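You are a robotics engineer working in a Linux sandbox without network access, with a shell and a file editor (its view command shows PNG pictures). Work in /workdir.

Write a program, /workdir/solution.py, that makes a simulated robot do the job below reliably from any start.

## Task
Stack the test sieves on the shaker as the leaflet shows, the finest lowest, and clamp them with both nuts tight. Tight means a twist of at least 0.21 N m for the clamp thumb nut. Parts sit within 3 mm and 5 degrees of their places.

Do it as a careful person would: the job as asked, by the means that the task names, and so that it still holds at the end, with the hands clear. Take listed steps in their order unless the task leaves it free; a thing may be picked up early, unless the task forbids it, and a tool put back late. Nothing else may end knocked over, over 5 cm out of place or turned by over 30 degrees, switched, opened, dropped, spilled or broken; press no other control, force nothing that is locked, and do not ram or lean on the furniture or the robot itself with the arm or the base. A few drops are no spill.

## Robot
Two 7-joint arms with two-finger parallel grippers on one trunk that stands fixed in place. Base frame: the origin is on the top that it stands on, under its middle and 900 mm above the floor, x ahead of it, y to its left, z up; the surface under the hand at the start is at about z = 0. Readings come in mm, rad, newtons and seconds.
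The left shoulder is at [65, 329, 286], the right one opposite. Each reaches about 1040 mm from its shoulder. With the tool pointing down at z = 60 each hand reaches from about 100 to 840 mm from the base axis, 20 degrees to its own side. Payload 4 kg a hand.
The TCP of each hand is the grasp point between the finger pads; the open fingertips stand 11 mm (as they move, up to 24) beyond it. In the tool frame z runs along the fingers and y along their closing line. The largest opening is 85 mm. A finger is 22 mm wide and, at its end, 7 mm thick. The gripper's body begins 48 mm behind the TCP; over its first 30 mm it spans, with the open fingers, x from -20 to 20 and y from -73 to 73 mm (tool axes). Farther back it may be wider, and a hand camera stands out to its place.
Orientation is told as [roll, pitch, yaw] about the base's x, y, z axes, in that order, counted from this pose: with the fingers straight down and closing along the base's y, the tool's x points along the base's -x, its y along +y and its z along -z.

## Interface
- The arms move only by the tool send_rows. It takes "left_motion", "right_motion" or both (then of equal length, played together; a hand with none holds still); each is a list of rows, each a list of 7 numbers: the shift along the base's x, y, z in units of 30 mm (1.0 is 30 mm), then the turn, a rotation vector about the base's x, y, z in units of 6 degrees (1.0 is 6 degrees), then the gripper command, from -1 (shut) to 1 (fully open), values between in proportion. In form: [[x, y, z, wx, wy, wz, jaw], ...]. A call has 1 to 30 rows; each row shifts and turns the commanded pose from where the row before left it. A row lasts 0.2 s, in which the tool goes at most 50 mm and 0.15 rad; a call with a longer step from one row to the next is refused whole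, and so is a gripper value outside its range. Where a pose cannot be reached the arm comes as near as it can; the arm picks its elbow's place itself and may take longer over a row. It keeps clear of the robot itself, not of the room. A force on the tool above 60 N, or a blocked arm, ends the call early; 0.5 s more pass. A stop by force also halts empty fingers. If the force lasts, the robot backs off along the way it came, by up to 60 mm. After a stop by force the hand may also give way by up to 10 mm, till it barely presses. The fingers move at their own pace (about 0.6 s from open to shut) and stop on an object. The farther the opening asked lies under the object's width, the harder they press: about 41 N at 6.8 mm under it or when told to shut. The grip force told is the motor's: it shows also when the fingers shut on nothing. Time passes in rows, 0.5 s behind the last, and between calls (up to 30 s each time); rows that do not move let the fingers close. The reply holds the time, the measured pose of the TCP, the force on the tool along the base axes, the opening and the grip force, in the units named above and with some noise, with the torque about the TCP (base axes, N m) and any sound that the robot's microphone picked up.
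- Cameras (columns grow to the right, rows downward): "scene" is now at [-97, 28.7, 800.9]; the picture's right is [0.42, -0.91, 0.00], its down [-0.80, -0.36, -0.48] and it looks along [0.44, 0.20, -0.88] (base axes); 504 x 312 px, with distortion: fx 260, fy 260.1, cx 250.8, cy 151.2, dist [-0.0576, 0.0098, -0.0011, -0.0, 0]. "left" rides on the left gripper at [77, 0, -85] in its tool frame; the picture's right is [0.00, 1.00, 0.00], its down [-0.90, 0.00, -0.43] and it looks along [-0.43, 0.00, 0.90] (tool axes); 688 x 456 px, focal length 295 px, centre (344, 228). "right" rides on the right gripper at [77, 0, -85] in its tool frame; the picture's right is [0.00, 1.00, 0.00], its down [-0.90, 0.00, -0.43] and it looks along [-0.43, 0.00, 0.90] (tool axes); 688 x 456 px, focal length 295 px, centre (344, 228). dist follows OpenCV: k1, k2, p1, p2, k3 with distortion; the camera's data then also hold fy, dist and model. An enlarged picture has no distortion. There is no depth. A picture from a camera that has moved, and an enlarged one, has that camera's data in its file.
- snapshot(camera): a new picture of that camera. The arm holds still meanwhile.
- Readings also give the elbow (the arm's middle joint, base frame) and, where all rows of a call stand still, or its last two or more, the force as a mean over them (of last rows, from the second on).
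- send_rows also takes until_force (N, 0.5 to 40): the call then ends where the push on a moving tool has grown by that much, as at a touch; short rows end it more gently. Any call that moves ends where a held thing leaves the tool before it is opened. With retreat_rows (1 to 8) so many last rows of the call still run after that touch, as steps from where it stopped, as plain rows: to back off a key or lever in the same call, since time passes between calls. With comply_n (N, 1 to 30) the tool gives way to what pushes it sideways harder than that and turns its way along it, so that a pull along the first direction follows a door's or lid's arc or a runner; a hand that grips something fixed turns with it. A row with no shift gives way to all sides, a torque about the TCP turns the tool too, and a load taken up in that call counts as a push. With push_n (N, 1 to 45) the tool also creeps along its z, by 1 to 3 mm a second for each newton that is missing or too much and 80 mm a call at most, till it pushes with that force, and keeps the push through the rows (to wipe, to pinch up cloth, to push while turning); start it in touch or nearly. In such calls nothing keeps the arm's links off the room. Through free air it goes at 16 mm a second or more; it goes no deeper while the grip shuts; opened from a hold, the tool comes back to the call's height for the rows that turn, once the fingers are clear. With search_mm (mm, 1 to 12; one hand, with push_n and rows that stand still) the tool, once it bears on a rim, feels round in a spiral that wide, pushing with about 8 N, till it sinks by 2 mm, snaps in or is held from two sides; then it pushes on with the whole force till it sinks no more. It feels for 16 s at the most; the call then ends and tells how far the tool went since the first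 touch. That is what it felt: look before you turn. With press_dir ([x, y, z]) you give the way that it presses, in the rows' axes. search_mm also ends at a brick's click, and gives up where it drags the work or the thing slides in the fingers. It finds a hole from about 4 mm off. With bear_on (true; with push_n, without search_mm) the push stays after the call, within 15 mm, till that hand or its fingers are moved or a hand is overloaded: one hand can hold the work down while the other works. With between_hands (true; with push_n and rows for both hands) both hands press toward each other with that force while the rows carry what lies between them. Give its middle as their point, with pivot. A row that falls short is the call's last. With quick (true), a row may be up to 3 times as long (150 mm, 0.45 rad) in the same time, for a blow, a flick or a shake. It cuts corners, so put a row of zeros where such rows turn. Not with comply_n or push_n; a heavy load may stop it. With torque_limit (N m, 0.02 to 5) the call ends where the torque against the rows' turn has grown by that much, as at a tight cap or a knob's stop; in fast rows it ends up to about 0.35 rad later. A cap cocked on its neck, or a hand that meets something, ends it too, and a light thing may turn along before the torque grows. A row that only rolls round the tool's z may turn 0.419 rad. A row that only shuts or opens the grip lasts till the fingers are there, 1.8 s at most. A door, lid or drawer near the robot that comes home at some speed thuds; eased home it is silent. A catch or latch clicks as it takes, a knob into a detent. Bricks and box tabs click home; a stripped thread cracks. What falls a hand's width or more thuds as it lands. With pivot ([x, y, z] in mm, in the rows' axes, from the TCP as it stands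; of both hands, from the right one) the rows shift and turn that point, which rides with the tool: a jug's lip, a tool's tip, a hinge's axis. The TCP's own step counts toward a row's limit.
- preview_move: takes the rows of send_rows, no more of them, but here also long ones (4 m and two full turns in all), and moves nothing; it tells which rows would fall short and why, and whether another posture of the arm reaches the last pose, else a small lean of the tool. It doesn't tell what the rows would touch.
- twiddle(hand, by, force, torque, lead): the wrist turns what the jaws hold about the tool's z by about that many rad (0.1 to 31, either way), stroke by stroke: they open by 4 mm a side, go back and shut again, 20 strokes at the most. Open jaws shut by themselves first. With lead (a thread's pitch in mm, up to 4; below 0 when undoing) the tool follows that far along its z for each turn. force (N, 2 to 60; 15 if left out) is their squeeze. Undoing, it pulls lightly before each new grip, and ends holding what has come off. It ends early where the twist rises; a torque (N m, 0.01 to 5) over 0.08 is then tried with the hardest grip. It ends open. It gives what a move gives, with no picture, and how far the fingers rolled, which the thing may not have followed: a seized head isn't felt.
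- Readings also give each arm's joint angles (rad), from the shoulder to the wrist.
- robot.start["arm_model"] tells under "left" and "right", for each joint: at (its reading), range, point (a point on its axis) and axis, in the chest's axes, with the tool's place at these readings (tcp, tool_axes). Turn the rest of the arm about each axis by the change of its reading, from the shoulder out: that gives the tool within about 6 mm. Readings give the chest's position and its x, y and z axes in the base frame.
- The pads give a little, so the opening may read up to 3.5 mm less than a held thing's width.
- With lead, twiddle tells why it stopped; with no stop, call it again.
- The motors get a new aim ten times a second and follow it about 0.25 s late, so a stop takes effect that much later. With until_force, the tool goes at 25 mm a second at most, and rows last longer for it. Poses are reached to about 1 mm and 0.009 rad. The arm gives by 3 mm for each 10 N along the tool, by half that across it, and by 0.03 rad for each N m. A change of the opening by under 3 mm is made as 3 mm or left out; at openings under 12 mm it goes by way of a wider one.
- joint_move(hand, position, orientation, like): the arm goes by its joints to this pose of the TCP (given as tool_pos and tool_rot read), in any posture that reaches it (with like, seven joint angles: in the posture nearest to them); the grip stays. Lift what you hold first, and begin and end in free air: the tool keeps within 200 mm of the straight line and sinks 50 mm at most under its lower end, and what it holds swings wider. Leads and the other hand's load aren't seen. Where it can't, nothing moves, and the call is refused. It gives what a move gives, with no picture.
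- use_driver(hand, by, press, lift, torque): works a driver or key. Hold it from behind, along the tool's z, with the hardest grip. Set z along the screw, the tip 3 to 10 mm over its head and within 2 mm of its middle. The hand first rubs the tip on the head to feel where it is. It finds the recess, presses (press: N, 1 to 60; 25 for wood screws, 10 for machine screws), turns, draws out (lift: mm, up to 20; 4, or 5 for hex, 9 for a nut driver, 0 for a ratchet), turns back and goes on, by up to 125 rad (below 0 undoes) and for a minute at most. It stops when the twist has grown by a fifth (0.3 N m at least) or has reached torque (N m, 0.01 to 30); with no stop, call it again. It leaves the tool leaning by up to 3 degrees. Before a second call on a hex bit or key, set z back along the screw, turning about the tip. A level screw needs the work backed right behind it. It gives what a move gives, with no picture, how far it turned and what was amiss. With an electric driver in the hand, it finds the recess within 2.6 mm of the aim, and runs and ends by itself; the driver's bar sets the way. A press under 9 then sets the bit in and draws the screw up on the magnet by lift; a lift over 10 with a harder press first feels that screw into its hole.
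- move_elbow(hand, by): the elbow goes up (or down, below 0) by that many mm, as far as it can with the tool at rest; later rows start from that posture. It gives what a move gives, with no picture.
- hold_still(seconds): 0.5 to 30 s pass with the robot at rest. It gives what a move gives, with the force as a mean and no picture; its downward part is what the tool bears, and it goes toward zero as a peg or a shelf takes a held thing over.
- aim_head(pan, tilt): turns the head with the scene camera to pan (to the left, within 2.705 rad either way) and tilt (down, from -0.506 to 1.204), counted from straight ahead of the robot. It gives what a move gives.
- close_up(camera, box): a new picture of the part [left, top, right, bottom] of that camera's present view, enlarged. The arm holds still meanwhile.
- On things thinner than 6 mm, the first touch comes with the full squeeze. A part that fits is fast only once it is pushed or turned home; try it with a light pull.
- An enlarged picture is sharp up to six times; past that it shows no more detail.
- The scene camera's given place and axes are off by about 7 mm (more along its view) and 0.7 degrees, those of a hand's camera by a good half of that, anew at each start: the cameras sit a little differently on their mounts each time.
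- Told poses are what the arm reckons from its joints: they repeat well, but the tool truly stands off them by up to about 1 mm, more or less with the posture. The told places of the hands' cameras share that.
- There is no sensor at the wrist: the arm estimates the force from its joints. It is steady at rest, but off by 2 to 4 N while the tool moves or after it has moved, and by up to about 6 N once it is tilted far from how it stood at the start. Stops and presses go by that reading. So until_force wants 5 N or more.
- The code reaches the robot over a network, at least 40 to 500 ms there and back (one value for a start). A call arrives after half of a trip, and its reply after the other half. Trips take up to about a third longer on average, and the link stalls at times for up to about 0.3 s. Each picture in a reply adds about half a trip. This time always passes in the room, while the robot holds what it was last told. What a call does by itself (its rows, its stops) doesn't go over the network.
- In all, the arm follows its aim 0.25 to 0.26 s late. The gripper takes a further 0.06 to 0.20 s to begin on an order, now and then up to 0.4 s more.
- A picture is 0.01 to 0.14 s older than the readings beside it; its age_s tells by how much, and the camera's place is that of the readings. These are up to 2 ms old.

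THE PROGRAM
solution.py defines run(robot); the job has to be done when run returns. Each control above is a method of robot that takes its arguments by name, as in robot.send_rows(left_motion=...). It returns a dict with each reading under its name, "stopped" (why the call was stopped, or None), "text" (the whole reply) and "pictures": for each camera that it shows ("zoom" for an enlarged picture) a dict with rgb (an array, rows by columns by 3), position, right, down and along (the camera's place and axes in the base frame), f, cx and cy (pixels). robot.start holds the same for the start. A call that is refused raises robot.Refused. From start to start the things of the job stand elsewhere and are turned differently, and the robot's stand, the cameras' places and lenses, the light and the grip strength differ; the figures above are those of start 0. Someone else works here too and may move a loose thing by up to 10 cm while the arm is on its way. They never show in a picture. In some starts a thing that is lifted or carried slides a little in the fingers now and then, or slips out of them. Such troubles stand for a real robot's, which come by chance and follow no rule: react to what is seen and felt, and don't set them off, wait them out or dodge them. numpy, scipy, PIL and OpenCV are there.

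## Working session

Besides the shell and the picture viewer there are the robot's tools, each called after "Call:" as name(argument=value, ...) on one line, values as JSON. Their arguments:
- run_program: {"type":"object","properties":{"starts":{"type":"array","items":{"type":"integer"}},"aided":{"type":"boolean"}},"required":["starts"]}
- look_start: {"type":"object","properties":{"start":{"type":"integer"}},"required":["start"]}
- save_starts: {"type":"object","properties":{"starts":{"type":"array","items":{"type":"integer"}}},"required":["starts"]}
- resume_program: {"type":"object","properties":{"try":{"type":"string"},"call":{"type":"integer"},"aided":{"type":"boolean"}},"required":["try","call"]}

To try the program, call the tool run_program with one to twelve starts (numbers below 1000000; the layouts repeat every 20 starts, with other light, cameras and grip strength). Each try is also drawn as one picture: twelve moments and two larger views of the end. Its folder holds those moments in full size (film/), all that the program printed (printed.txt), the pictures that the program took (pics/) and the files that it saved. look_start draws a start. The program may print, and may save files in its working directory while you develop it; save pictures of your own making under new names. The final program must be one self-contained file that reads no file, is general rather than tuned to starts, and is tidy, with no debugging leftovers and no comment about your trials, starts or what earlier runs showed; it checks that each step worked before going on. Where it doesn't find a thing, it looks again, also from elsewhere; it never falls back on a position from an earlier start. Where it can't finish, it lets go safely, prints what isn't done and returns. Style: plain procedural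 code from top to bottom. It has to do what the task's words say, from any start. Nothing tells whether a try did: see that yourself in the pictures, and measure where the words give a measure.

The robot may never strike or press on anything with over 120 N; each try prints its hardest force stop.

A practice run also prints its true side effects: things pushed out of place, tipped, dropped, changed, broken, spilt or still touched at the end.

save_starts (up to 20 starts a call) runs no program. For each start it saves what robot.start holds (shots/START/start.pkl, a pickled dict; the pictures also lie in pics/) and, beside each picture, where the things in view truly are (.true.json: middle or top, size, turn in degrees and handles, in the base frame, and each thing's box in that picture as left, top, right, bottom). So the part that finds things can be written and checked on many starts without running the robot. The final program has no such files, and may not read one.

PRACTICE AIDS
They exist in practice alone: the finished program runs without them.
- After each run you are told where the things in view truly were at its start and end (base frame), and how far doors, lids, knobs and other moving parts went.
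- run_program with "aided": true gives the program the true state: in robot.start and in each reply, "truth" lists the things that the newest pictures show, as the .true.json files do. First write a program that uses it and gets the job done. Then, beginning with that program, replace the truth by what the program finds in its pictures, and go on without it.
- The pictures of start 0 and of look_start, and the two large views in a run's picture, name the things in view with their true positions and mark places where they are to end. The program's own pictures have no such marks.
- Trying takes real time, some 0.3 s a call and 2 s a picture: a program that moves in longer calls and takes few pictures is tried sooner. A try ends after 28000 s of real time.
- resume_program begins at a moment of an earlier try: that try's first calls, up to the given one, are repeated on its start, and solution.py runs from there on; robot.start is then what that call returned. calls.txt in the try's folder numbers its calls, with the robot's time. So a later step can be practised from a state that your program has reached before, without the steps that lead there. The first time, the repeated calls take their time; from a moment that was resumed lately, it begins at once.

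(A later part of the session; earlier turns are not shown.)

```bash
cd /workdir; cat src/4_arm.py src/5_plan.py
```

```text
# ---------------------------------------------------------------- arms and hands

HANDS = {'right': 1, 'left': -1}
UPPER_ARM, FOREARM, WRIST_TO_TCP = 420.8, 314.3, 309.5
SAFE_HEIGHT = 330.0


def posture(w, hand, R, t):
    """Elbow-up joint angles for tool poses, and how much room (about in radians) they leave before a limit."""
    mirror = np.array([1, HANDS[hand], 1])
    R = R * mirror * mirror[:, None]
    shoulder = w['shoulder'][hand] * mirror
    wrist = t * mirror - WRIST_TO_TCP * R[..., 2] - shoulder
    x, y, z = np.moveaxis(wrist, -1, 0)
    reach = np.linalg.norm(wrist, axis=-1)
    heading = np.arctan2(y, x)
    elbow = np.arccos(np.clip((reach ** 2 - UPPER_ARM ** 2 - FOREARM ** 2) / (2 * UPPER_ARM * FOREARM), -1, 1))
    lean = np.arctan2(np.hypot(x, y), z) - np.arctan2(FOREARM * np.sin(elbow), UPPER_ARM + FOREARM * np.cos(elbow))
    forearm = turn(np.multiply.outer(heading, UP)) @ turn(np.multiply.outer(lean + elbow, [0, 1, 0]))
    rest = np.swapaxes(forearm, -1, -2) @ R
    twist, bend = np.arctan2(-rest[..., 1, 2], rest[..., 0, 2]), np.arccos(np.clip(rest[..., 2, 2], -1, 1))
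    roll = np.arctan2(rest[..., 2, 1], rest[..., 2, 0])
    rooms = [2.2 - abs(heading), elbow - 0.35, 2.44 - elbow,
             2.3 - abs(twist), bend - 0.25, 1.97 - bend, 2.9 - abs(roll)]
    for column, needed in ((-shoulder[:2], 85), (shoulder[:2] * [0, -2], 145)):
        along = np.clip(wrist[..., :2] @ column / (x * x + y * y + 1), 0, 1)
        rooms.append((np.linalg.norm(along[..., None] * wrist[..., :2] - column, axis=-1) - needed) / 100)
    return np.stack([heading, lean, 0 * x, elbow, twist, bend, roll], -1), np.min(rooms, 0)


def reached_by(w, hand, angles):
    """The tool pose that such joint angles give."""
    heading, lean, _, elbow, twist, bend, roll = angles
    mirror = np.array([1, HANDS[hand], 1])
    upper_arm, forearm = Rotation.from_euler('ZY', [[heading, lean], [heading, lean + elbow]]).as_matrix()
    R = forearm @ Rotation.from_euler('ZYZ', [-twist, bend, np.pi - roll]).as_matrix()
    reach = UPPER_ARM * upper_arm[:, 2] + FOREARM * forearm[:, 2] + WRIST_TO_TCP * R[:, 2]
    return R * mirror * mirror[:, None], w['shoulder'][hand] + reach * mirror


def tool_pose(w, hand):
    reply = w['reply']
    return tool_axes(*np.degrees(reply[f'{hand}_tool_rot'])), reply[f'{hand}_tool_pos'] + w['bias'][hand]


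def opening_of(w, hand):
    return w['reply'][f'{hand}_opening']


def note(w, hand, reply):
    """Take in the reply to a move, and notice when the held thing has left the fingers."""
    w['reply'] = reply
    w['aim'][hand] = tool_pose(w, hand)
    held = w['held']
    if held and opening_of(w, held['hand']) < held['width'] - 12:
        w['held'], w['stale'] = None, True
        raise Trouble(f"the {held['name']} slipped out of the fingers")
    return reply['stopped']


def send(w, hand, motion, count, **options):
    """So many like rows of a motion, with the fingers as they were last set; tells why they stopped, if they did."""
    row = [*np.array(motion, float).tolist(), float(np.clip(w['jaw'][hand] / 42.5 - 1, -1, 1))]
    return note(w, hand, w['robot'].send_rows(**{f'{hand}_motion': [row] * count}, **options))


def glide(w, hand, pose, step=40.0, touch=None):
    """Go straight to a pose. With touch (N), stop at a touch and tell whether there was one."""
    options = {'until_force': touch} if touch else {}
    for _ in range(2):
        R, t = w['aim'][hand]
        shift, swivel = pose[1] - t, np.degrees(Rotation.from_matrix(pose[0] @ R.T).as_rotvec())
        count = int(max(1, np.ceil(np.linalg.norm(shift) / step), np.ceil(np.linalg.norm(swivel) / 7)))
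        for done in range(0, count, 30):
            stopped = send(w, hand, np.r_[shift / 30, swivel / 6] / count, min(30, count - done), **options)
            if stopped and touch:
                return True
            if stopped:
                raise Trouble(f'the {hand} arm was {stopped}')
        R, t = w['aim'][hand]
        if np.linalg.norm(t - pose[1]) < 5 and angle(R.T, pose[0].T).max() < 3:
            w['aim'][hand] = pose
            return False
    raise OutOfReach(f'the {hand} arm fell short of its aim')


def set_jaw(w, hand, opening):
    w['jaw'][hand] = opening
    send(w, hand, np.zeros(6), 1)


def swing(w, hand, pose):
    """A long move by the joints, in stages that keep the hand over the bench's things and under its shelf."""
    here = tool_pose(w, hand)
    first, last = posture(w, hand, *here)[0], posture(w, hand, *pose)[0]
    w['parked'][hand] = False
    for share in np.linspace(0, 1, int(max(abs(last - first) / ([0.6] * 6 + [1.4]))) + 2)[1:]:
        angles = first + share * (last - first)
        R, t = reached_by(w, hand, angles)
        t[2] = here[1][2] + share * (pose[1][2] - here[1][2])
        orientation = Rotation.from_matrix(R @ FINGERS_DOWN).as_euler('xyz')
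        try:
            reply = w['robot'].joint_move(hand=hand, position=(t - w['bias'][hand]).tolist(),
                                          orientation=orientation.tolist(), like=angles.tolist())
        except w['robot'].Refused:
            glide(w, hand, (R, t))
            continue
        if note(w, hand, reply):
            raise Trouble(f"the {hand} arm was {reply['stopped']}")
    note(w, hand, w['robot'].hold_still(seconds=0.5))


def back_out(w, hand):
    """Go up again along the way that the hand came down, or where the arm cannot, nearer to its own side."""
    while w['way_back'][hand]:
        R, t = w['aim'][hand][0], w['way_back'][hand][-1]
        homeward = unit((w['shoulder'][hand] + [350, 0, 0] - t) * [1, 1, 0])
        for shift in (0, 40, 90):
            with suppress(OutOfReach):
                glide(w, hand, (R, t + shift * homeward))
                break
        w['way_back'][hand].pop()


def park(w, hand):
    back_out(w, hand)
    if not w['parked'][hand]:
        swing(w, hand, (tool_axes(0, 0, 150 * HANDS[hand]), np.array([140.0, -600 * HANDS[hand], 370])))
        w['parked'][hand] = True


def go(w, hand, way):
    """With the other hand out of the way, swing to the first pose of a way and glide down through the rest."""
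    park(w, 'left' if hand == 'right' else 'right')
    back_out(w, hand)
    swing(w, hand, way[0])
    for behind, ahead in zip(way, way[1:]):
        w['way_back'][hand].append(behind[1])
        glide(w, hand, ahead)


def look(w, hand, point=None, radius=None):
    """A view from a hand's camera; with a point, enlarged to about the radius round it."""
    w['aim'][hand] = R, t = tool_pose(w, hand)
    if point is None:
        picture = w['robot'].snapshot(camera=hand)['pictures'][hand]
    else:
        lens = w['lens'][hand]
        size = np.array(np.shape(lens['rgb'])[1::-1])
        local = ((point - t) @ R - CAMERA_PLACE) @ CAMERA_AXES
        half = size / size[1] * np.clip(lens['f'] * radius * np.linalg.norm(local) / local[2] ** 2, 38, size[1] / 2)
        middle = np.clip([lens['cx'], lens['cy']] + lens['f'] * local[:2] / local[2], half, size - half)
        box = np.rint([*(middle - half), *(middle + half)]).astype(int).tolist()
        picture = w['robot'].close_up(camera=hand, box=box)['pictures']['zoom']
    view = mount_view(make_view(picture, hand, (R, t), opening_of(w, hand)), w['mount'][hand])
    view['white'] = w['white'].get(hand)
    return view


# ---------------------------------------------------------------- planning

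LEVEL_STEP = 4.0
STANDOFF = 110.0
LEAST_ROOM = 3
HOVER_HEIGHT = 295.0


def grips_of(name):
    """Ways to hold a thing: width, height of the middle of the grip on it, how far the fingertips go past that,
    how far they may stay back for the ground's sake, and the most that the tool may lean from the thing's axis."""
    if name in NUTS:
        return [(30, 1.5, 4.5, 4.5, 180)]
    if name == 'lid':
        return [(23, 5, 4.5, 3, 10), (58, -4, 3, 4, 180)]
    return [(26, 0, 3, 3, 30)] if name == 'bar' else [(58, 3, 6, 8, 180)]


def rods(w):
    R, t = w['shaker']
    return [np.r_[(t + side * ROD_OFFSET * R[:, 0])[:2], ROD_TOP] for side in (-1, 1)]


def room_map(w, without):
    """For each level and cell over the bench, the distance to the nearest obstacle but the named thing."""
    cells, heights = plane(0, MAP_STEP), w['clutter'].copy()
    things = {name: pose for name, pose in w['things'].items() if name != without}
    solids = [body(shape_of(name), pose) for name, pose in {**things, 'shaker': w['shaker']}.items()]
    for points in solids + [w['rests']]:
        x, y = np.rint((points[:, :2] - cells[0, 0, :2]) / MAP_STEP).astype(int).T
        np.maximum.at(heights, (y.clip(0, heights.shape[0] - 1), x.clip(0, heights.shape[1] - 1)), points[:, 2])
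    columns = [(rod, 6.5, ROD_TOP) for rod in rods(w)] + [(w['shoulder'][hand], 72, 400) for hand in HANDS]
    columns += [(np.zeros(3), 60, 400), (w['shaker'][1], 24, 40 + 20 * min(len(w['placed']), len(STACK)))]
    for place, radius, top in columns:
        heights = np.maximum(heights, top * (np.linalg.norm(cells[..., :2] - place[:2], axis=2) < radius))
    levels, below = [], 0
    for z in np.arange(0, 400, LEVEL_STEP):
        beside = cv2.distanceTransform((heights <= z).astype(np.uint8), cv2.DIST_L2, 5) * MAP_STEP
        below = np.minimum(np.minimum(beside, 60), below + LEVEL_STEP if levels else 60)
        levels.append(below.astype(np.uint8))
    return np.array(levels)


def room(rooms, points, R, t):
    """For each tool pose, the least distance from these points of the hand to an obstacle."""
    cells = (points @ np.swapaxes(R, -1, -2) + t[..., None, :] - plane(0, 500)[0, 0]) / [MAP_STEP, MAP_STEP, LEVEL_STEP]
    x, y, z = np.moveaxis(np.clip(cells + [0.5, 0.5, 0], 0, np.array(rooms.shape[::-1]) - 1).astype(int), -1, 0)
    return rooms[z, y, x].min(-1)


def height_over_ground(w, points, R, t):
    world = points @ np.swapaxes(R, -1, -2) + t[..., None, :]
    return (world[..., 2] - BOARD_TOP * (beyond_board(w['board'], world) < 2)).min(-1)


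def passable(w, hand, way, rooms, points):
    """Whether a hand can glide through these poses, all turned alike, within its limits and touching nothing."""
    R = way[0][0]
    line = np.vstack([np.linspace(a[1], b[1], int(np.linalg.norm(a[1] - b[1]) / 12) + 2) for a, b in zip(way, way[1:])])
    angles, slack = posture(w, hand, R, line)
    smooth = abs(np.diff(angles, axis=0)).max() < 0.5
    return smooth and slack.min() > 0 and room(rooms, points, R, line).min() >= LEAST_ROOM


def way_down(w, hand, way, rooms, points):
    """These poses with one at the safe height put before them, or None if there is no such way."""
    R, t = way[0]
    outward = unit((t - w['shoulder'][hand]) * [1, 1, 0])
    for shift in (0, -40, 40, -80, 80, -130, 130, -190):
        whole = [(R, t + shift * outward + UP * max(SAFE_HEIGHT - t[2], 0)), *way]
        if passable(w, hand, whole, rooms, points):
            return whole
    return None


def reaches(w, hand, point):
    return posture(w, hand, yawed(np.arange(0, 360, 30)) @ FINGERS_DOWN, np.r_[point[:2], HOVER_HEIGHT])[1].max() > 0.1


def lost(w, name, why):
    """The trouble with a thing that cannot be had where it was seen: it has to be looked for again."""
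    w['wrong'].setdefault(name, []).append(w['things'][name][1])
    w['stale'] = True
    return Trouble(why)


def plan_grasp(w, name, pose, now=None):
    """The best way to take a thing: along its axis if that can be, and with room to spare. Of two about as good,
    the one like the plan that is being followed now."""
    shape, rooms, options = shape_of(name), room_map(w, name), []
    around = [0, 180] if shape is BAR else np.arange(0, 360, 12)
    spin, lean, aside = grid(around, np.arange(-170, 181, 10), [0, -6, 6]).T
    R_all = pose[0] @ yawed(spin) @ turn(np.outer(np.radians(lean), [0, 1, 0])) @ FINGERS_DOWN
    slant = angle(R_all[:, :, 2], -UP)
    for rank, (width, middle, depth, most_rise, most_lean) in enumerate(grips_of(name)):
        opening = width + 14
        points = gripper_points(opening)
        both = np.vstack([points, gripper_points(width)])
        t_all = (pose[1] + middle * pose[0][:, 2] + (depth - fingertip(width)) * R_all[:, :, 2]
                 + aside[:, None] * R_all[:, :, 0])
        for hand in HANDS:
            slack = np.minimum(posture(w, hand, R_all, t_all)[1],
                               posture(w, hand, R_all, t_all - STANDOFF * R_all[:, :, 2])[1])
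            keep = (slack > 0) & (slant < 58) & (abs(lean) <= most_lean)
            R, t = R_all[keep], t_all[keep]
            rise = np.maximum(1.5 - height_over_ground(w, both, R, t), 0)
            t = t + np.outer(rise, UP)
            free = np.min([room(rooms, points, R, t - back * R[:, :, 2]) for back in (0, 30, 70)], 0)
            cost = (np.interp(abs(lean[keep]), [0, 10, 20, 180], [0, 0.5, 1.4, 4.6]) + slant[keep] / 120 + rank
                    + abs(aside[keep]) / 15 + rise / 6 + 4 * (rise > most_rise)
                    + 6 / (free + 2.0) + 0.03 / (slack[keep] + 0.05) + 0.5 * (pose[1][1] * HANDS[hand] > 60)
                    + 2 * (not reaches(w, hand, seat_of(w, name, hand)[1])))
            for failed_hand, axes in w['failed'].get(name, []):
                cost += (failed_hand == hand) * (0.3 + (angle(np.swapaxes(R, 1, 2), axes.T).max(1) < 25))
            if now:
                cost -= 0.3 * (now['hand'] == hand) * (angle(np.swapaxes(R, 1, 2), now['grasp'][0].T).max(1) < 15)
            options += [(cost[k], hand, R[k], t[k], width, opening, points)
                        for k in np.flatnonzero(free >= LEAST_ROOM)]
    for _, hand, R, t, width, opening, points in sorted(options, key=lambda option: option[0])[:150]:
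        way = way_down(w, hand, [(R, t - STANDOFF * R[:, 2]), (R, t)], rooms, points)
        if way:
            return {'hand': hand, 'way': way[:-1], 'grasp': (R, t), 'width': width, 'opening': opening}
    raise lost(w, name, f'there is no room to take the {name}')


def side_view(w, name, plan):
    """A pose at the safe height from which the camera sees the thing from another side than before the grasp."""
    (R, top), point, rooms = plan['way'][0], w['things'][name][1], room_map(w, name)
    places = top + grid(span(150, 50), span(150, 50), [0])
    eyes = places + R @ CAMERA_PLACE
    local = (point - eyes) @ R @ CAMERA_AXES
    across, down = (local[:, :2] / local[:, 2:]).T
    sight = np.array([room(rooms, np.linspace(point, eye, 30)[4:], np.eye(3), np.zeros(3)) for eye in eyes])
    merit = (np.minimum(angle(eyes - point, plan['way'][-1][1] + R @ CAMERA_PLACE - point), 25)
             + np.minimum(sight, 25) - np.linalg.norm(places - top, axis=1) / 100)
    usable = ((abs(across) < 0.8) & (abs(down + 0.27) < 0.3) & (posture(w, plan['hand'], R, places)[1] > 0.05)
              & (room(rooms, gripper_points(85), R, places) > 20))
    return R, places[np.argmax(merit + 100 * usable)] if usable.any() else top


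def seat_of(w, name, hand):
    """The pose in which a thing belongs; for a nut, on the tip of the free rod that is nearer to this arm."""
    R, t = w['shaker']
    if name in NUTS:
        free = [rod for rod in rods(w) if all(np.linalg.norm(rod - used) > 30 for _, used in w['nuts'].values())]
        return R, min(free, key=lambda rod: np.linalg.norm(rod - w['shoulder'][hand]))
    return R, np.r_[t[:2], 216 if name == 'bar' else 198 if name == 'lid' else 59 + 20 * STACK.index(name)]


def tool_for(held, seat, R):
    """The tool pose, turned as nearly like R as may be, that brings the held thing into its seat."""
    axes = R @ held['pose'][0]
    if held['name'] == 'bar':
        flip = np.sign(np.sum(axes * seat[0], 0))
        R = seat[0] * [flip[0], flip[0] * flip[2], flip[2]] @ held['pose'][0].T
    else:
        R = aligning(axes[:, 2], UP) @ R
    return R, seat[1] - R @ held['pose'][1]


def plan_placing(w, seat):
    """A way to a pose from which the camera sights the seat, with the hand so turned that it then passes between
    the rods; None if the thing is held too askew for that."""
    held = w['held']
    hand, name = held['hand'], held['name']
    if angle(held['pose'][0][:, 2], -UP) > (14 if name in NUTS else 22):
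        return None
    rooms, points = room_map(w, name), gripper_points(held['width'] + 8)
    support = seat[1][2] + (-14 if name in NUTS or name == 'bar' else -7)
    options = []
    for yaw in np.arange(0, 360, 3):
        R, t = tool_for(held, seat, yawed(yaw) @ FINGERS_DOWN)
        sight = (R, seat[1] - R @ [*((42, 55) if name == 'bar' else (77, 0)), HOVER_HEIGHT - seat[1][2]])
        slack = posture(w, hand, R, np.array([t, sight[1]]))[1].min()
        if slack > 0 and (points @ R[2]).min() + t[2] > support + 0.5:
            options.append((10 / (room(rooms, points, R, t) + 1.0) + 0.05 / (slack + 0.05), R, t, sight))
    for _, R, t, sight in sorted(options, key=lambda option: option[0]):
        way = way_down(w, hand, [sight, (R, np.r_[t[:2], HOVER_HEIGHT]), (R, t)], rooms, points)
        if way:
            return way[:2]
    return None


def plan_setting_down(w):
    """A way to a free place on the board, and the tool pose that puts the held thing down there most upright.
    Failing that, the way back to where it was taken."""
    held = w['held']
    hand, shape = held['hand'], shape_of(held['name'])
    rooms, points = room_map(w, held['name']), gripper_points(held['width'] + 14)
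    thing = shape['points'] @ held['pose'][0].T + held['pose'][1]
    points = np.vstack([points, thing])
    places = grid(span(260, 20), span(80, 20), [0]) @ w['board'][0].T + w['board'][1]
    ring = np.vstack([yawed(np.arange(0, 360, 20))[:, :, 0] * radius for radius in (0, 20, 40)]) + 2 * UP
    free = room(rooms, ring, np.eye(3), places)
    places = places[np.argsort(-np.minimum(free, 45.0) + abs(places[:, 1]) / 20)[:40:4]]
    R_all = np.array([tool_axes(roll, pitch, yaw) for roll in (0, -45, 45) if shape is BAR or not roll
                      for pitch in range(-55, 56, 5) for yaw in range(0, 360, 30)])
    tilt = angle(R_all @ held['pose'][0][:, 2], UP)
    options = []
    for rank, place in enumerate(places):
        t_all = place - R_all @ held['pose'][1]
        t_all[:, 2] -= height_over_ground(w, points, R_all, t_all)
        slack = posture(w, hand, R_all, t_all)[1]
        cost = tilt / 20 + angle(R_all[:, :, 2], -UP) / 60 + 0.03 / (abs(slack) + 0.05) + rank / 20
        options += [(cost[k], R_all[k], t_all[k]) for k in np.flatnonzero(slack > 0)]
    for _, R, t in sorted(options, key=lambda option: option[0])[:300]:
        way = way_down(w, hand, [(R, t + 20 * UP - 70 * R[:, 2]), (R, t + 20 * UP), (R, t)], rooms, points)
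        if way:
            return way[:-1], way[-1]
    return held['origin']
```

```bash
cd /workdir; cat src/6_job.py
```

```text
# ---------------------------------------------------------------- the steps of the job

SURVEY = [((415, -200, 330), (0, 20, -5)), ((350, -60, 330), (25, 15, -20)), ((310, -380, 330), (0, 20, -90)),
          ((230, -150, 340), (0, 20, -180)), ((280, -60, 340), (25, 10, -180)), ((330, -170, 340), (0, 20, -270)),
          ((330, -140, 340), (0, -10, -270))]
GOOD_FIT = 0.22
# Each turn at a nut asks for the next torque (N m): the last ones are for fingers that slip, and still over 0.21.
TIGHTENING_TORQUES = (0.33, 0.33, 0.33, 0.33, 0.29, 0.26)
UNDOING_TORQUES = (0.6, 0.6, 0.6, 0.6)
THREAD_PITCH = 1.25
TIGHT_NUT_HEIGHT = 228.5
MOST_TRIES = 10


def look_around(w):
    """Views of the bench from both hands, each time from somewhat other places."""
    views = []
    offset = yawed(140 * w['surveys']) @ [25.0 * bool(w['surveys']), 0, 0] + [0, 30, 0]
    w['surveys'] += 1
    for hand in sorted(HANDS, key=w['parked'].get):
        back_out(w, hand)
        set_jaw(w, hand, 85)
        side = HANDS[hand]
        for (x, y, z), (roll, pitch, yaw) in SURVEY:
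            try:
                go(w, hand, [(tool_axes(side * roll, pitch, side * yaw), offset + [x, side * y, z])])
                views.append(look(w, hand))
            except Trouble as trouble:
                print('One view is left out:', trouble)
    return views


def survey(w):
    """Find the board, the shaker, all that is still loose, and whatever else stands in the way."""
    views = look_around(w)
    if not w['white']:
        w['mount'] = calibrate(views)
        views = [mount_view(view, w['mount'][view['hand']]) for view in views]
        w['board'] = find_board(views)
        for hand in HANDS:
            own = [view for view in views if view['hand'] == hand]
            w['white'][hand], w['bias'][hand] = board_white(own, w['board']), reading_bias(own)
    for view in views:
        view['white'] = w['white'][view['hand']]
    board, cells = w['board'], plane(0, MAP_STEP)
    (R, t), quality = find_shaker(views, board)
    if quality < GOOD_FIT:
        raise Trouble('the shaker is not to be seen')
    w['shaker'], w['things'] = (yawed(np.degrees(np.arctan2(R[1, 0], R[0, 0]))), t), {}
    beside_shaker = footprints({'shaker': w['shaker']}, 2)
    near_board = np.clip(1.3 - beyond_board(board, cells) / 250, 0, 1)
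    stacked = {name: seat_of(w, name, None) for name in w['placed'] if name not in NUTS}
    for name, (hand, place) in w['nuts'].items():
        place[:2] = min(rods(w), key=lambda rod: np.linalg.norm(rod - place))[:2]
        stacked[name] = R, place
    for name in [*SIEVE_HUES, 'bar', 'lid', 'pan', *NUTS]:
        if name in w['placed']:
            continue
        free = footprints(w['things'], 2)
        points = likely_places(name, views, BOARD_TOP, free * beside_shaker * near_board)
        if name in w['handled']:
            for level in (46, max([46] + [body(shape_of(below), pose)[:, 2].max() for below, pose in stacked.items()])):
                points += likely_places(name, views, level, free * (1 - beside_shaker))
            points += [seat_of(w, name, hand)[1] for hand in HANDS]
        pose = find_thing(name, views, board, points, {**stacked, **w['things']}, w['wrong'].get(name, []))
        if pose is not None:
            w['things'][name] = pose
    if 'bar' in w['things'] and not len(w['rests']):
        R, t = w['things']['bar']
        w['rests'] = grid([-43, -40, -37, 37, 40, 43], span(18, 3), [-5]) @ R.T + t
    w['clutter'] = clutter(views, board, w['things'])
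    w['stale'] = False


def inspect(w, name, plan):
    """Measure a loose thing closely, from two sides, on the way to where it is thought to lie."""
    hand, shape, point = plan['hand'], shape_of(name), w['things'][name][1]
    within, views = 22 if name in w['handled'] else 14, []
    for way in ([side_view(w, name, plan)], plan['way']):
        go(w, hand, way)
        views.append(look(w, hand, point, shape['size'] + within + 4))
    (R, t), quality = locate(shape, point, views, w['board'], within)
    if quality < GOOD_FIT or likeness(name, (R, t), views) < 0.3:
        raise lost(w, name, f'the {name} is not where it was seen')
    if angle(R[:, 2], UP) < 7:
        R = aligning(R[:, 2], UP) @ R
    points = shape['points'] @ R.T + t
    gap = (points[:, 2] - ground(w['board'], points)).min()
    if abs(gap) < 5 and shape is not BAR:
        t = t + (t - views[1]['eye']) * gap / (views[1]['eye'][2] - t[2])
    w['things'][name] = R, t
    return R, t


def feel_to(w, hand, pose, step):
    """Go on by feel; a touch that is not felt again at once was none. Tells how far from the pose the hand stays."""
    for _ in range(4):
        before = tool_pose(w, hand)[1]
        touched = glide(w, hand, pose, step, touch=6)
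        here = tool_pose(w, hand)[1]
        if not touched or np.linalg.norm(here - before) < 1.5 or np.linalg.norm(here - pose[1]) < 5:
            break
    return np.linalg.norm(here - pose[1])


def pick(w, name):
    """Take a thing: look at it from close by, come down on it by feel, look once more, and close the fingers."""
    shape = shape_of(name)
    first = plan_grasp(w, name, w['things'][name])
    w['trying'] = first['hand'], first['grasp'][0]
    pose = inspect(w, name, first)
    plan = plan_grasp(w, name, pose, first)
    hand, (R, t) = plan['hand'], plan['grasp']
    w['trying'] = hand, R
    if hand != first['hand'] or angle(R.T, first['grasp'][0].T).max() > 16:
        go(w, hand, plan['way'])
    w['jaw'][hand], w['way_back'][hand] = plan['opening'], [place for _, place in plan['way']]
    glide(w, hand, plan['way'][-1])
    glide(w, hand, (R, t - 45 * R[:, 2]))
    if feel_to(w, hand, (R, t), 5) > 3:
        w['stale'] = True
        raise Trouble(f'the fingers touched something on the way to the {name}')
    view = look(w, hand, pose[1], shape['size'] + 12)
    now, quality = fit(shape, pose, [view], 3, (3, 3, 3, 4, 4, 4))
    if quality < GOOD_FIT or likeness(name, now, [view]) < 0.3:
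        w['stale'] = True
        raise Trouble(f'the {name} has been moved')
    w['handled'].add(name)
    set_jaw(w, hand, 0)
    if abs(opening_of(w, hand) - plan['width']) > 4:
        set_jaw(w, hand, plan['opening'])
        w['stale'] = True
        raise Trouble(f'the fingers did not close on the {name}')
    R_held, t_held = compose(inverse(view['tool']), now)
    w['held'] = {'name': name, 'hand': hand, 'width': plan['width'], 'pose': (R_held, t_held * [1, 0, 1]),
                 'origin': (plan['way'], plan['grasp'])}
    if glide(w, hand, (R, t + (35 if t[2] > 200 else 15) * UP), 5, touch=18):
        let_go(w, plan['opening'])
        raise Trouble(f'the {name} is stuck')
    del w['things'][name]
    back_out(w, hand)


def measure_held(w):
    """See how the thing sits in the fingers now; it may have slid or turned between the pads."""
    held = w['held']
    shape, hand = shape_of(held['name']), held['hand']
    view = look(w, hand, compose(tool_pose(w, hand), held['pose'])[1], shape['size'] + 12)
    view['free'][:] = 1  # The edges right beside the fingers count too.
    axes, (R, t) = view['tool'][0], compose(view['tool'], held['pose'])
    turns = turn(np.outer(np.radians(sorted(span(45, 3), key=abs)), axes[:, 1])) @ R
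    ray = unit(t - view['eye'])
    shifts = np.outer(span(12, 0.7), np.cross(ray, axes[:, 1]))
    starts = [(R, t)]
    for depth in (-5, 0, 5, 10):
        starts += spot(shape, t + depth * ray, turns, shifts, [view], 1)
    pose, quality = best_of(fit(shape, start, [view], 2.5, (6, 1, 6, 2, 10, 2), axes) for start in starts)
    if quality < GOOD_FIT:
        raise Trouble(f"the {held['name']} cannot be made out in the fingers")
    held['pose'] = compose(inverse(view['tool']), pose)


def sight_level(shape, pose, views, swivel):
    """The pose of a level thing of known height, found within a few mm and so many degrees, and how well it fits."""
    starts = [shifted(pose, by) for by in grid([0, -2.5, 2.5], [0, -2.5, 2.5], [0])]
    return best_of(fit(shape, start, views, 2, (4, 4, 0.3, 0.05, 0.05, swivel)) for start in starts)


def measure_seat(w, hand, name, seat):
    """Sight the shaker or its rods, and give the pose in which a thing belongs as this hand sees it."""
    R, t = seat
    top = np.r_[t[:2], ROD_TOP]
    if name in NUTS:
        (_, found), quality = sight_level(ONE_TIP, (R, top), [look(w, hand, top, 16)], 0.05)
    elif name == 'pan':
        (_, found), quality = sight_level(SHAKER, w['shaker'], [look(w, hand, w['shaker'][1], 45)], 0.05)
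    else:
        tips = [look(w, hand, tip, 16) for tip in rods(w)]
        (R, found), quality = sight_level(BOTH_TIPS, (R, top), tips, 2 if name == 'bar' else 0.05)
    if quality > GOOD_FIT:
        return R, np.r_[found[:2], t[2]]
    if name in STACK[1:]:
        # The held part can hide the rods; the part below is sighted as well.
        return seat
    w['stale'] = True
    raise Trouble(f'the seat for the {name} is not where it was seen')


def measure_stack(w, hand, seat):
    """The seat, moved to right over the topmost part of the stack."""
    name = w['placed'][-1]
    below = seat_of(w, name, hand)
    view = look(w, hand, below[1], 45)
    below, quality = sight_level(SIEVE, below, [view], 0.05)
    if quality < GOOD_FIT or likeness(name, below, [view]) < 0.3:
        w['placed'].pop()
        w['stale'] = True
        raise Trouble(f'the {name} is no longer in its place')
    return seat[0], np.r_[below[1][:2], seat[1][2]]


def let_go(w, opening):
    hand, w['held'] = w['held']['hand'], None
    set_jaw(w, hand, opening)


def set_down(w):
    """Put the held thing on a free place of the board, as upright as the hand can, to take it afresh."""
    held = w['held']
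    hand, name = held['hand'], held['name']
    way, (R, t) = plan_setting_down(w)
    go(w, hand, way)
    w['way_back'][hand].append(way[-1][1])
    feel_to(w, hand, (R, t - UP), 2)
    R, t = compose(tool_pose(w, hand), held['pose'])
    if angle(R[:, 2], UP) < 50:
        R, t = aligning(R[:, 2], UP) @ R, np.r_[t[:2], BOARD_TOP - shape_of(name)['points'][:, 2].min()]
    w['things'][name] = R, t
    let_go(w, held['width'] + 14)
    back_out(w, hand)


def lower_into(w, seat):
    """Lower the held thing by feel, and feel round for the seat if it lands on the rim; tells whether it went in."""
    held = w['held']
    hand = held['hand']
    before, t = tool_for(held, seat, w['aim'][hand][0])
    clear = 42 if held['name'] == 'bar' else 25
    glide(w, hand, (before, t + clear * UP), 30)
    measure_held(w)
    R, t = tool_for(held, seat, before)
    if angle(R.T, before.T).max() > 5:
        return False
    glide(w, hand, (R, t + (clear - 14) * UP), 5)
    if feel_to(w, hand, (R, t - 4 * UP), 1) > 7:
        # The shaker is light and may be dragged along, so it has to be sighted anew afterwards.
        w['stale'] = True
        send(w, hand, np.zeros(6), 5, push_n=8, search_mm=4, press_dir=[0, 0, -1])
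        feel_to(w, hand, (R, np.r_[w['aim'][hand][1][:2], t[2] - 4]), 1)
        measure_held(w)
    return compose(tool_pose(w, hand), held['pose'])[1][2] < seat[1][2] + 3


def straighten(w, hand, seat):
    """Each part has some play in the one below: use it to bring the stack over the middle of the shaker."""
    for lift in (1.0, 0.0, -0.7):
        w['aim'][hand] = tool = tool_pose(w, hand)
        off = seat[1] - compose(tool, w['held']['pose'])[1]
        glide(w, hand, shifted(tool, np.r_[np.clip(off[:2], -0.8, 0.8), lift]))


def put_in_seat(w, name):
    """Put the held thing in its seat and let go; gives the seat, or None if the thing has to be taken afresh."""
    held = w['held']
    hand = held['hand']
    seat = seat_of(w, name, hand)
    for _ in range(3):
        measure_held(w)
        way = plan_placing(w, seat)
        if way is None:
            break
        go(w, hand, way)
        seat = measure_seat(w, hand, name, seat)
        entry = measure_stack(w, hand, seat) if name in STACK[1:] else seat
        measure_held(w)
        R, t = tool_for(held, entry, way[-1][0])
        if angle(R.T, way[-1][0].T).max() < 5:
            hover = np.r_[t[:2], HOVER_HEIGHT]
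            glide(w, hand, (R, hover))
            w['way_back'][hand] += [way[-1][1], hover]
            if lower_into(w, entry):
                if name in STACK[1:]:
                    straighten(w, hand, seat)
                let_go(w, held['width'] + 8)
                return seat
        back_out(w, hand)
    return None


def check_seated(w, hand, name, seat):
    """Back off from a thing that was put in its seat, and see that it sits right."""
    shape = shape_of(name)
    glide(w, hand, shifted(w['aim'][hand], 45 * UP), 15)
    view = look(w, hand, seat[1], shape['size'] + 10)
    spread = (1.5, 1.5, 4, 0.3 if shape is BAR else 5, 5, 1)
    (R, t), quality = best_of(fit(shape, shifted(seat, up * UP), [view], 2.5, spread, seat[0]) for up in (0, 3, 6))
    if quality < GOOD_FIT:
        w['stale'] = True
        raise Trouble(f'the {name} is not to be seen in its place')
    if (abs(t - seat[1]) > [3.5, 3.5, 4]).any() or angle(R[:, 2], UP) > 4:
        w['things'][name] = R, t
        raise Trouble(f'the {name} does not sit right')


def centre_on_nut(w, hand, place):
    """Put the open fingers round the nut on a rod, and give its place. Turning it off centre would rock the shaker,
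    so it is sighted from two opposite sides: then the camera's error cancels."""
    R, above = w['aim'][hand][0], UP * (fingertip(30) - 2.5)
    R = aligning(R[:, 2], -UP) @ R
    w['jaw'][hand] = 44
    glide(w, hand, (R, place + above), 5)
    roll, sightings = np.degrees(w['reply'][f'{hand}_joint angles'][6]), []
    for side in (88, -88) if roll > 0 else (-88, 88):
        glide(w, hand, (yawed(HANDS[hand] * (side - roll)) @ R, place + above))
        view = look(w, hand, place, 28)
        (_, t), quality = best_of(fit(NUT, (np.eye(3), place + up * UP), [view], 2.5, (2, 2, 3, 3, 3, 1))
                                  for up in (0, -2, 2))
        if quality > GOOD_FIT:
            sightings.append((t, t - view['eye']))
    if len(sightings) == 2:
        z = np.mean([t[2] for t, _ in sightings])
        place = np.mean([t + ray * (z - t[2]) / ray[2] for t, ray in sightings], 0)
    glide(w, hand, (w['aim'][hand][0], place + above))
    return place


def turn_nut(w, hand, place, way):
    """Turn the nut at this place down its rod till it is tight (way 1), or up till it comes off (way -1); tells
    whether it did, and where the nut then is."""
    w['way_back'][hand] = [np.r_[place[:2], SAFE_HEIGHT]]
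    for torque in TIGHTENING_TORQUES if way > 0 else UNDOING_TORQUES:
        place = centre_on_nut(w, hand, place)
        reply = w['robot'].twiddle(hand=hand, by=30 * way, lead=THREAD_PITCH * way, torque=torque)
        stopped = note(w, hand, reply) or ''
        if opening_of(w, hand) < 26:
            w['stale'] = True
            raise Trouble('there is no nut between the fingers')
        advance = reply['fingers rolled'] * THREAD_PITCH / (2 * np.pi)
        place = np.r_[place[:2], np.clip(place[2] - advance, TIGHT_NUT_HEIGHT, ROD_TOP)]
        if ('torque asked' if way > 0 else 'come off') in stopped:
            return True, place
    return False, place


def screw_on(w, hand, name, seat):
    """Tighten the nut that stands on a rod's tip and see that it came down on the bar; if not, undo it again."""
    tight, place = turn_nut(w, hand, seat[1], 1)
    place = centre_on_nut(w, hand, place)
    if not tight or place[2] > TIGHT_NUT_HEIGHT + 3:
        turn_nut(w, hand, place, -1)
        set_jaw(w, hand, 44)
        w['stale'] = True
        raise Trouble(f'the {name} did not run down its rod')
    w['nuts'][name] = hand, place


def install(w, name):
    """Bring one thing from wherever it lies to its place, or else lay it down so that it can be taken better."""
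    if name not in w['things']:
        w['stale'] = True
        raise Trouble(f'the {name} is not to be seen')
    pick(w, name)
    hand = w['held']['hand']
    seat = put_in_seat(w, name)
    if seat is None:
        set_down(w)
        return
    (screw_on if name in NUTS else check_seated)(w, hand, name, seat)
    w['placed'].append(name)
    back_out(w, hand)


def retighten(w, name):
    """Drawing down one end of the bar may ease the other: try a nut once more when both are on."""
    hand, place = w['nuts'][name]
    turns = yawed(np.arange(0, 360, 15)) @ FINGERS_DOWN
    R = turns[posture(w, hand, turns, place)[1].argmax()]
    go(w, hand, [(R, np.r_[place[:2], SAFE_HEIGHT]), (R, place + 45 * UP)])
    set_jaw(w, hand, 44)
    if not turn_nut(w, hand, place, 1)[0]:
        raise Trouble(f'the {name} does not get tight')
    w['tight'].append(name)
    back_out(w, hand)


def get_clear(w, retire):
    """Put down what is held and get the hands away; a move that goes wrong is tried once more."""
    for _ in range(2):
        try:
            if w['held']:
                set_down(w)
            for hand in HANDS:
                retire(w, hand)
            return
        except Trouble as trouble:
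            print('While backing off:', trouble)


def steps_left(w):
    return ([(install, name) for name in [*STACK, 'bar', *NUTS] if name not in w['placed']]
            + [(retighten, name) for name in NUTS if name not in w['tight']])


def run(robot):
    start = robot.start
    chest = np.array(start['chest position'], float)
    # All that is known of the robot, the bench and the progress of the job.
    w = {'robot': robot, 'reply': start, 'lens': start['pictures'], 'white': {},
         'mount': dict.fromkeys(HANDS, np.zeros(6)), 'bias': dict.fromkeys(HANDS, np.zeros(3)),
         'shoulder': {hand: chest + np.array(start['arm_model'][hand]['point'][0]) * [1, 1, 0] for hand in HANDS},
         'jaw': dict.fromkeys(HANDS, 85), 'parked': dict.fromkeys(HANDS, False),
         'way_back': {hand: [] for hand in HANDS}, 'held': None,
         'surveys': 0, 'stale': True, 'things': {}, 'rests': np.zeros((0, 3)), 'wrong': {}, 'failed': {},
         'handled': set(), 'placed': [], 'nuts': {}, 'tight': []}
    w['aim'] = {hand: tool_pose(w, hand) for hand in HANDS}
    tried = []
    while steps_left(w) and tried.count(steps_left(w)[0]) < MOST_TRIES and not w['held']:
        step, name = steps_left(w)[0]
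        tried.append((step, name))
        w['trying'] = None
        try:
            if w['stale']:
                survey(w)
            step(w, name)
        except Trouble as trouble:
            print('Trouble:', trouble)
            if w['trying']:
                w['failed'].setdefault(name, []).append(w['trying'])
            get_clear(w, back_out)
    get_clear(w, park)
    for step, name in steps_left(w):
        print(f"Not done: the {name} is not {'in its place' if step is install else 'known to be tight'}.")
    if w['held']:
        print(f"The {w['held']['name']} could not be set down and is still in the hand.")
    if not steps_left(w):
        print('The sieves are stacked and both nuts are tight.')
```

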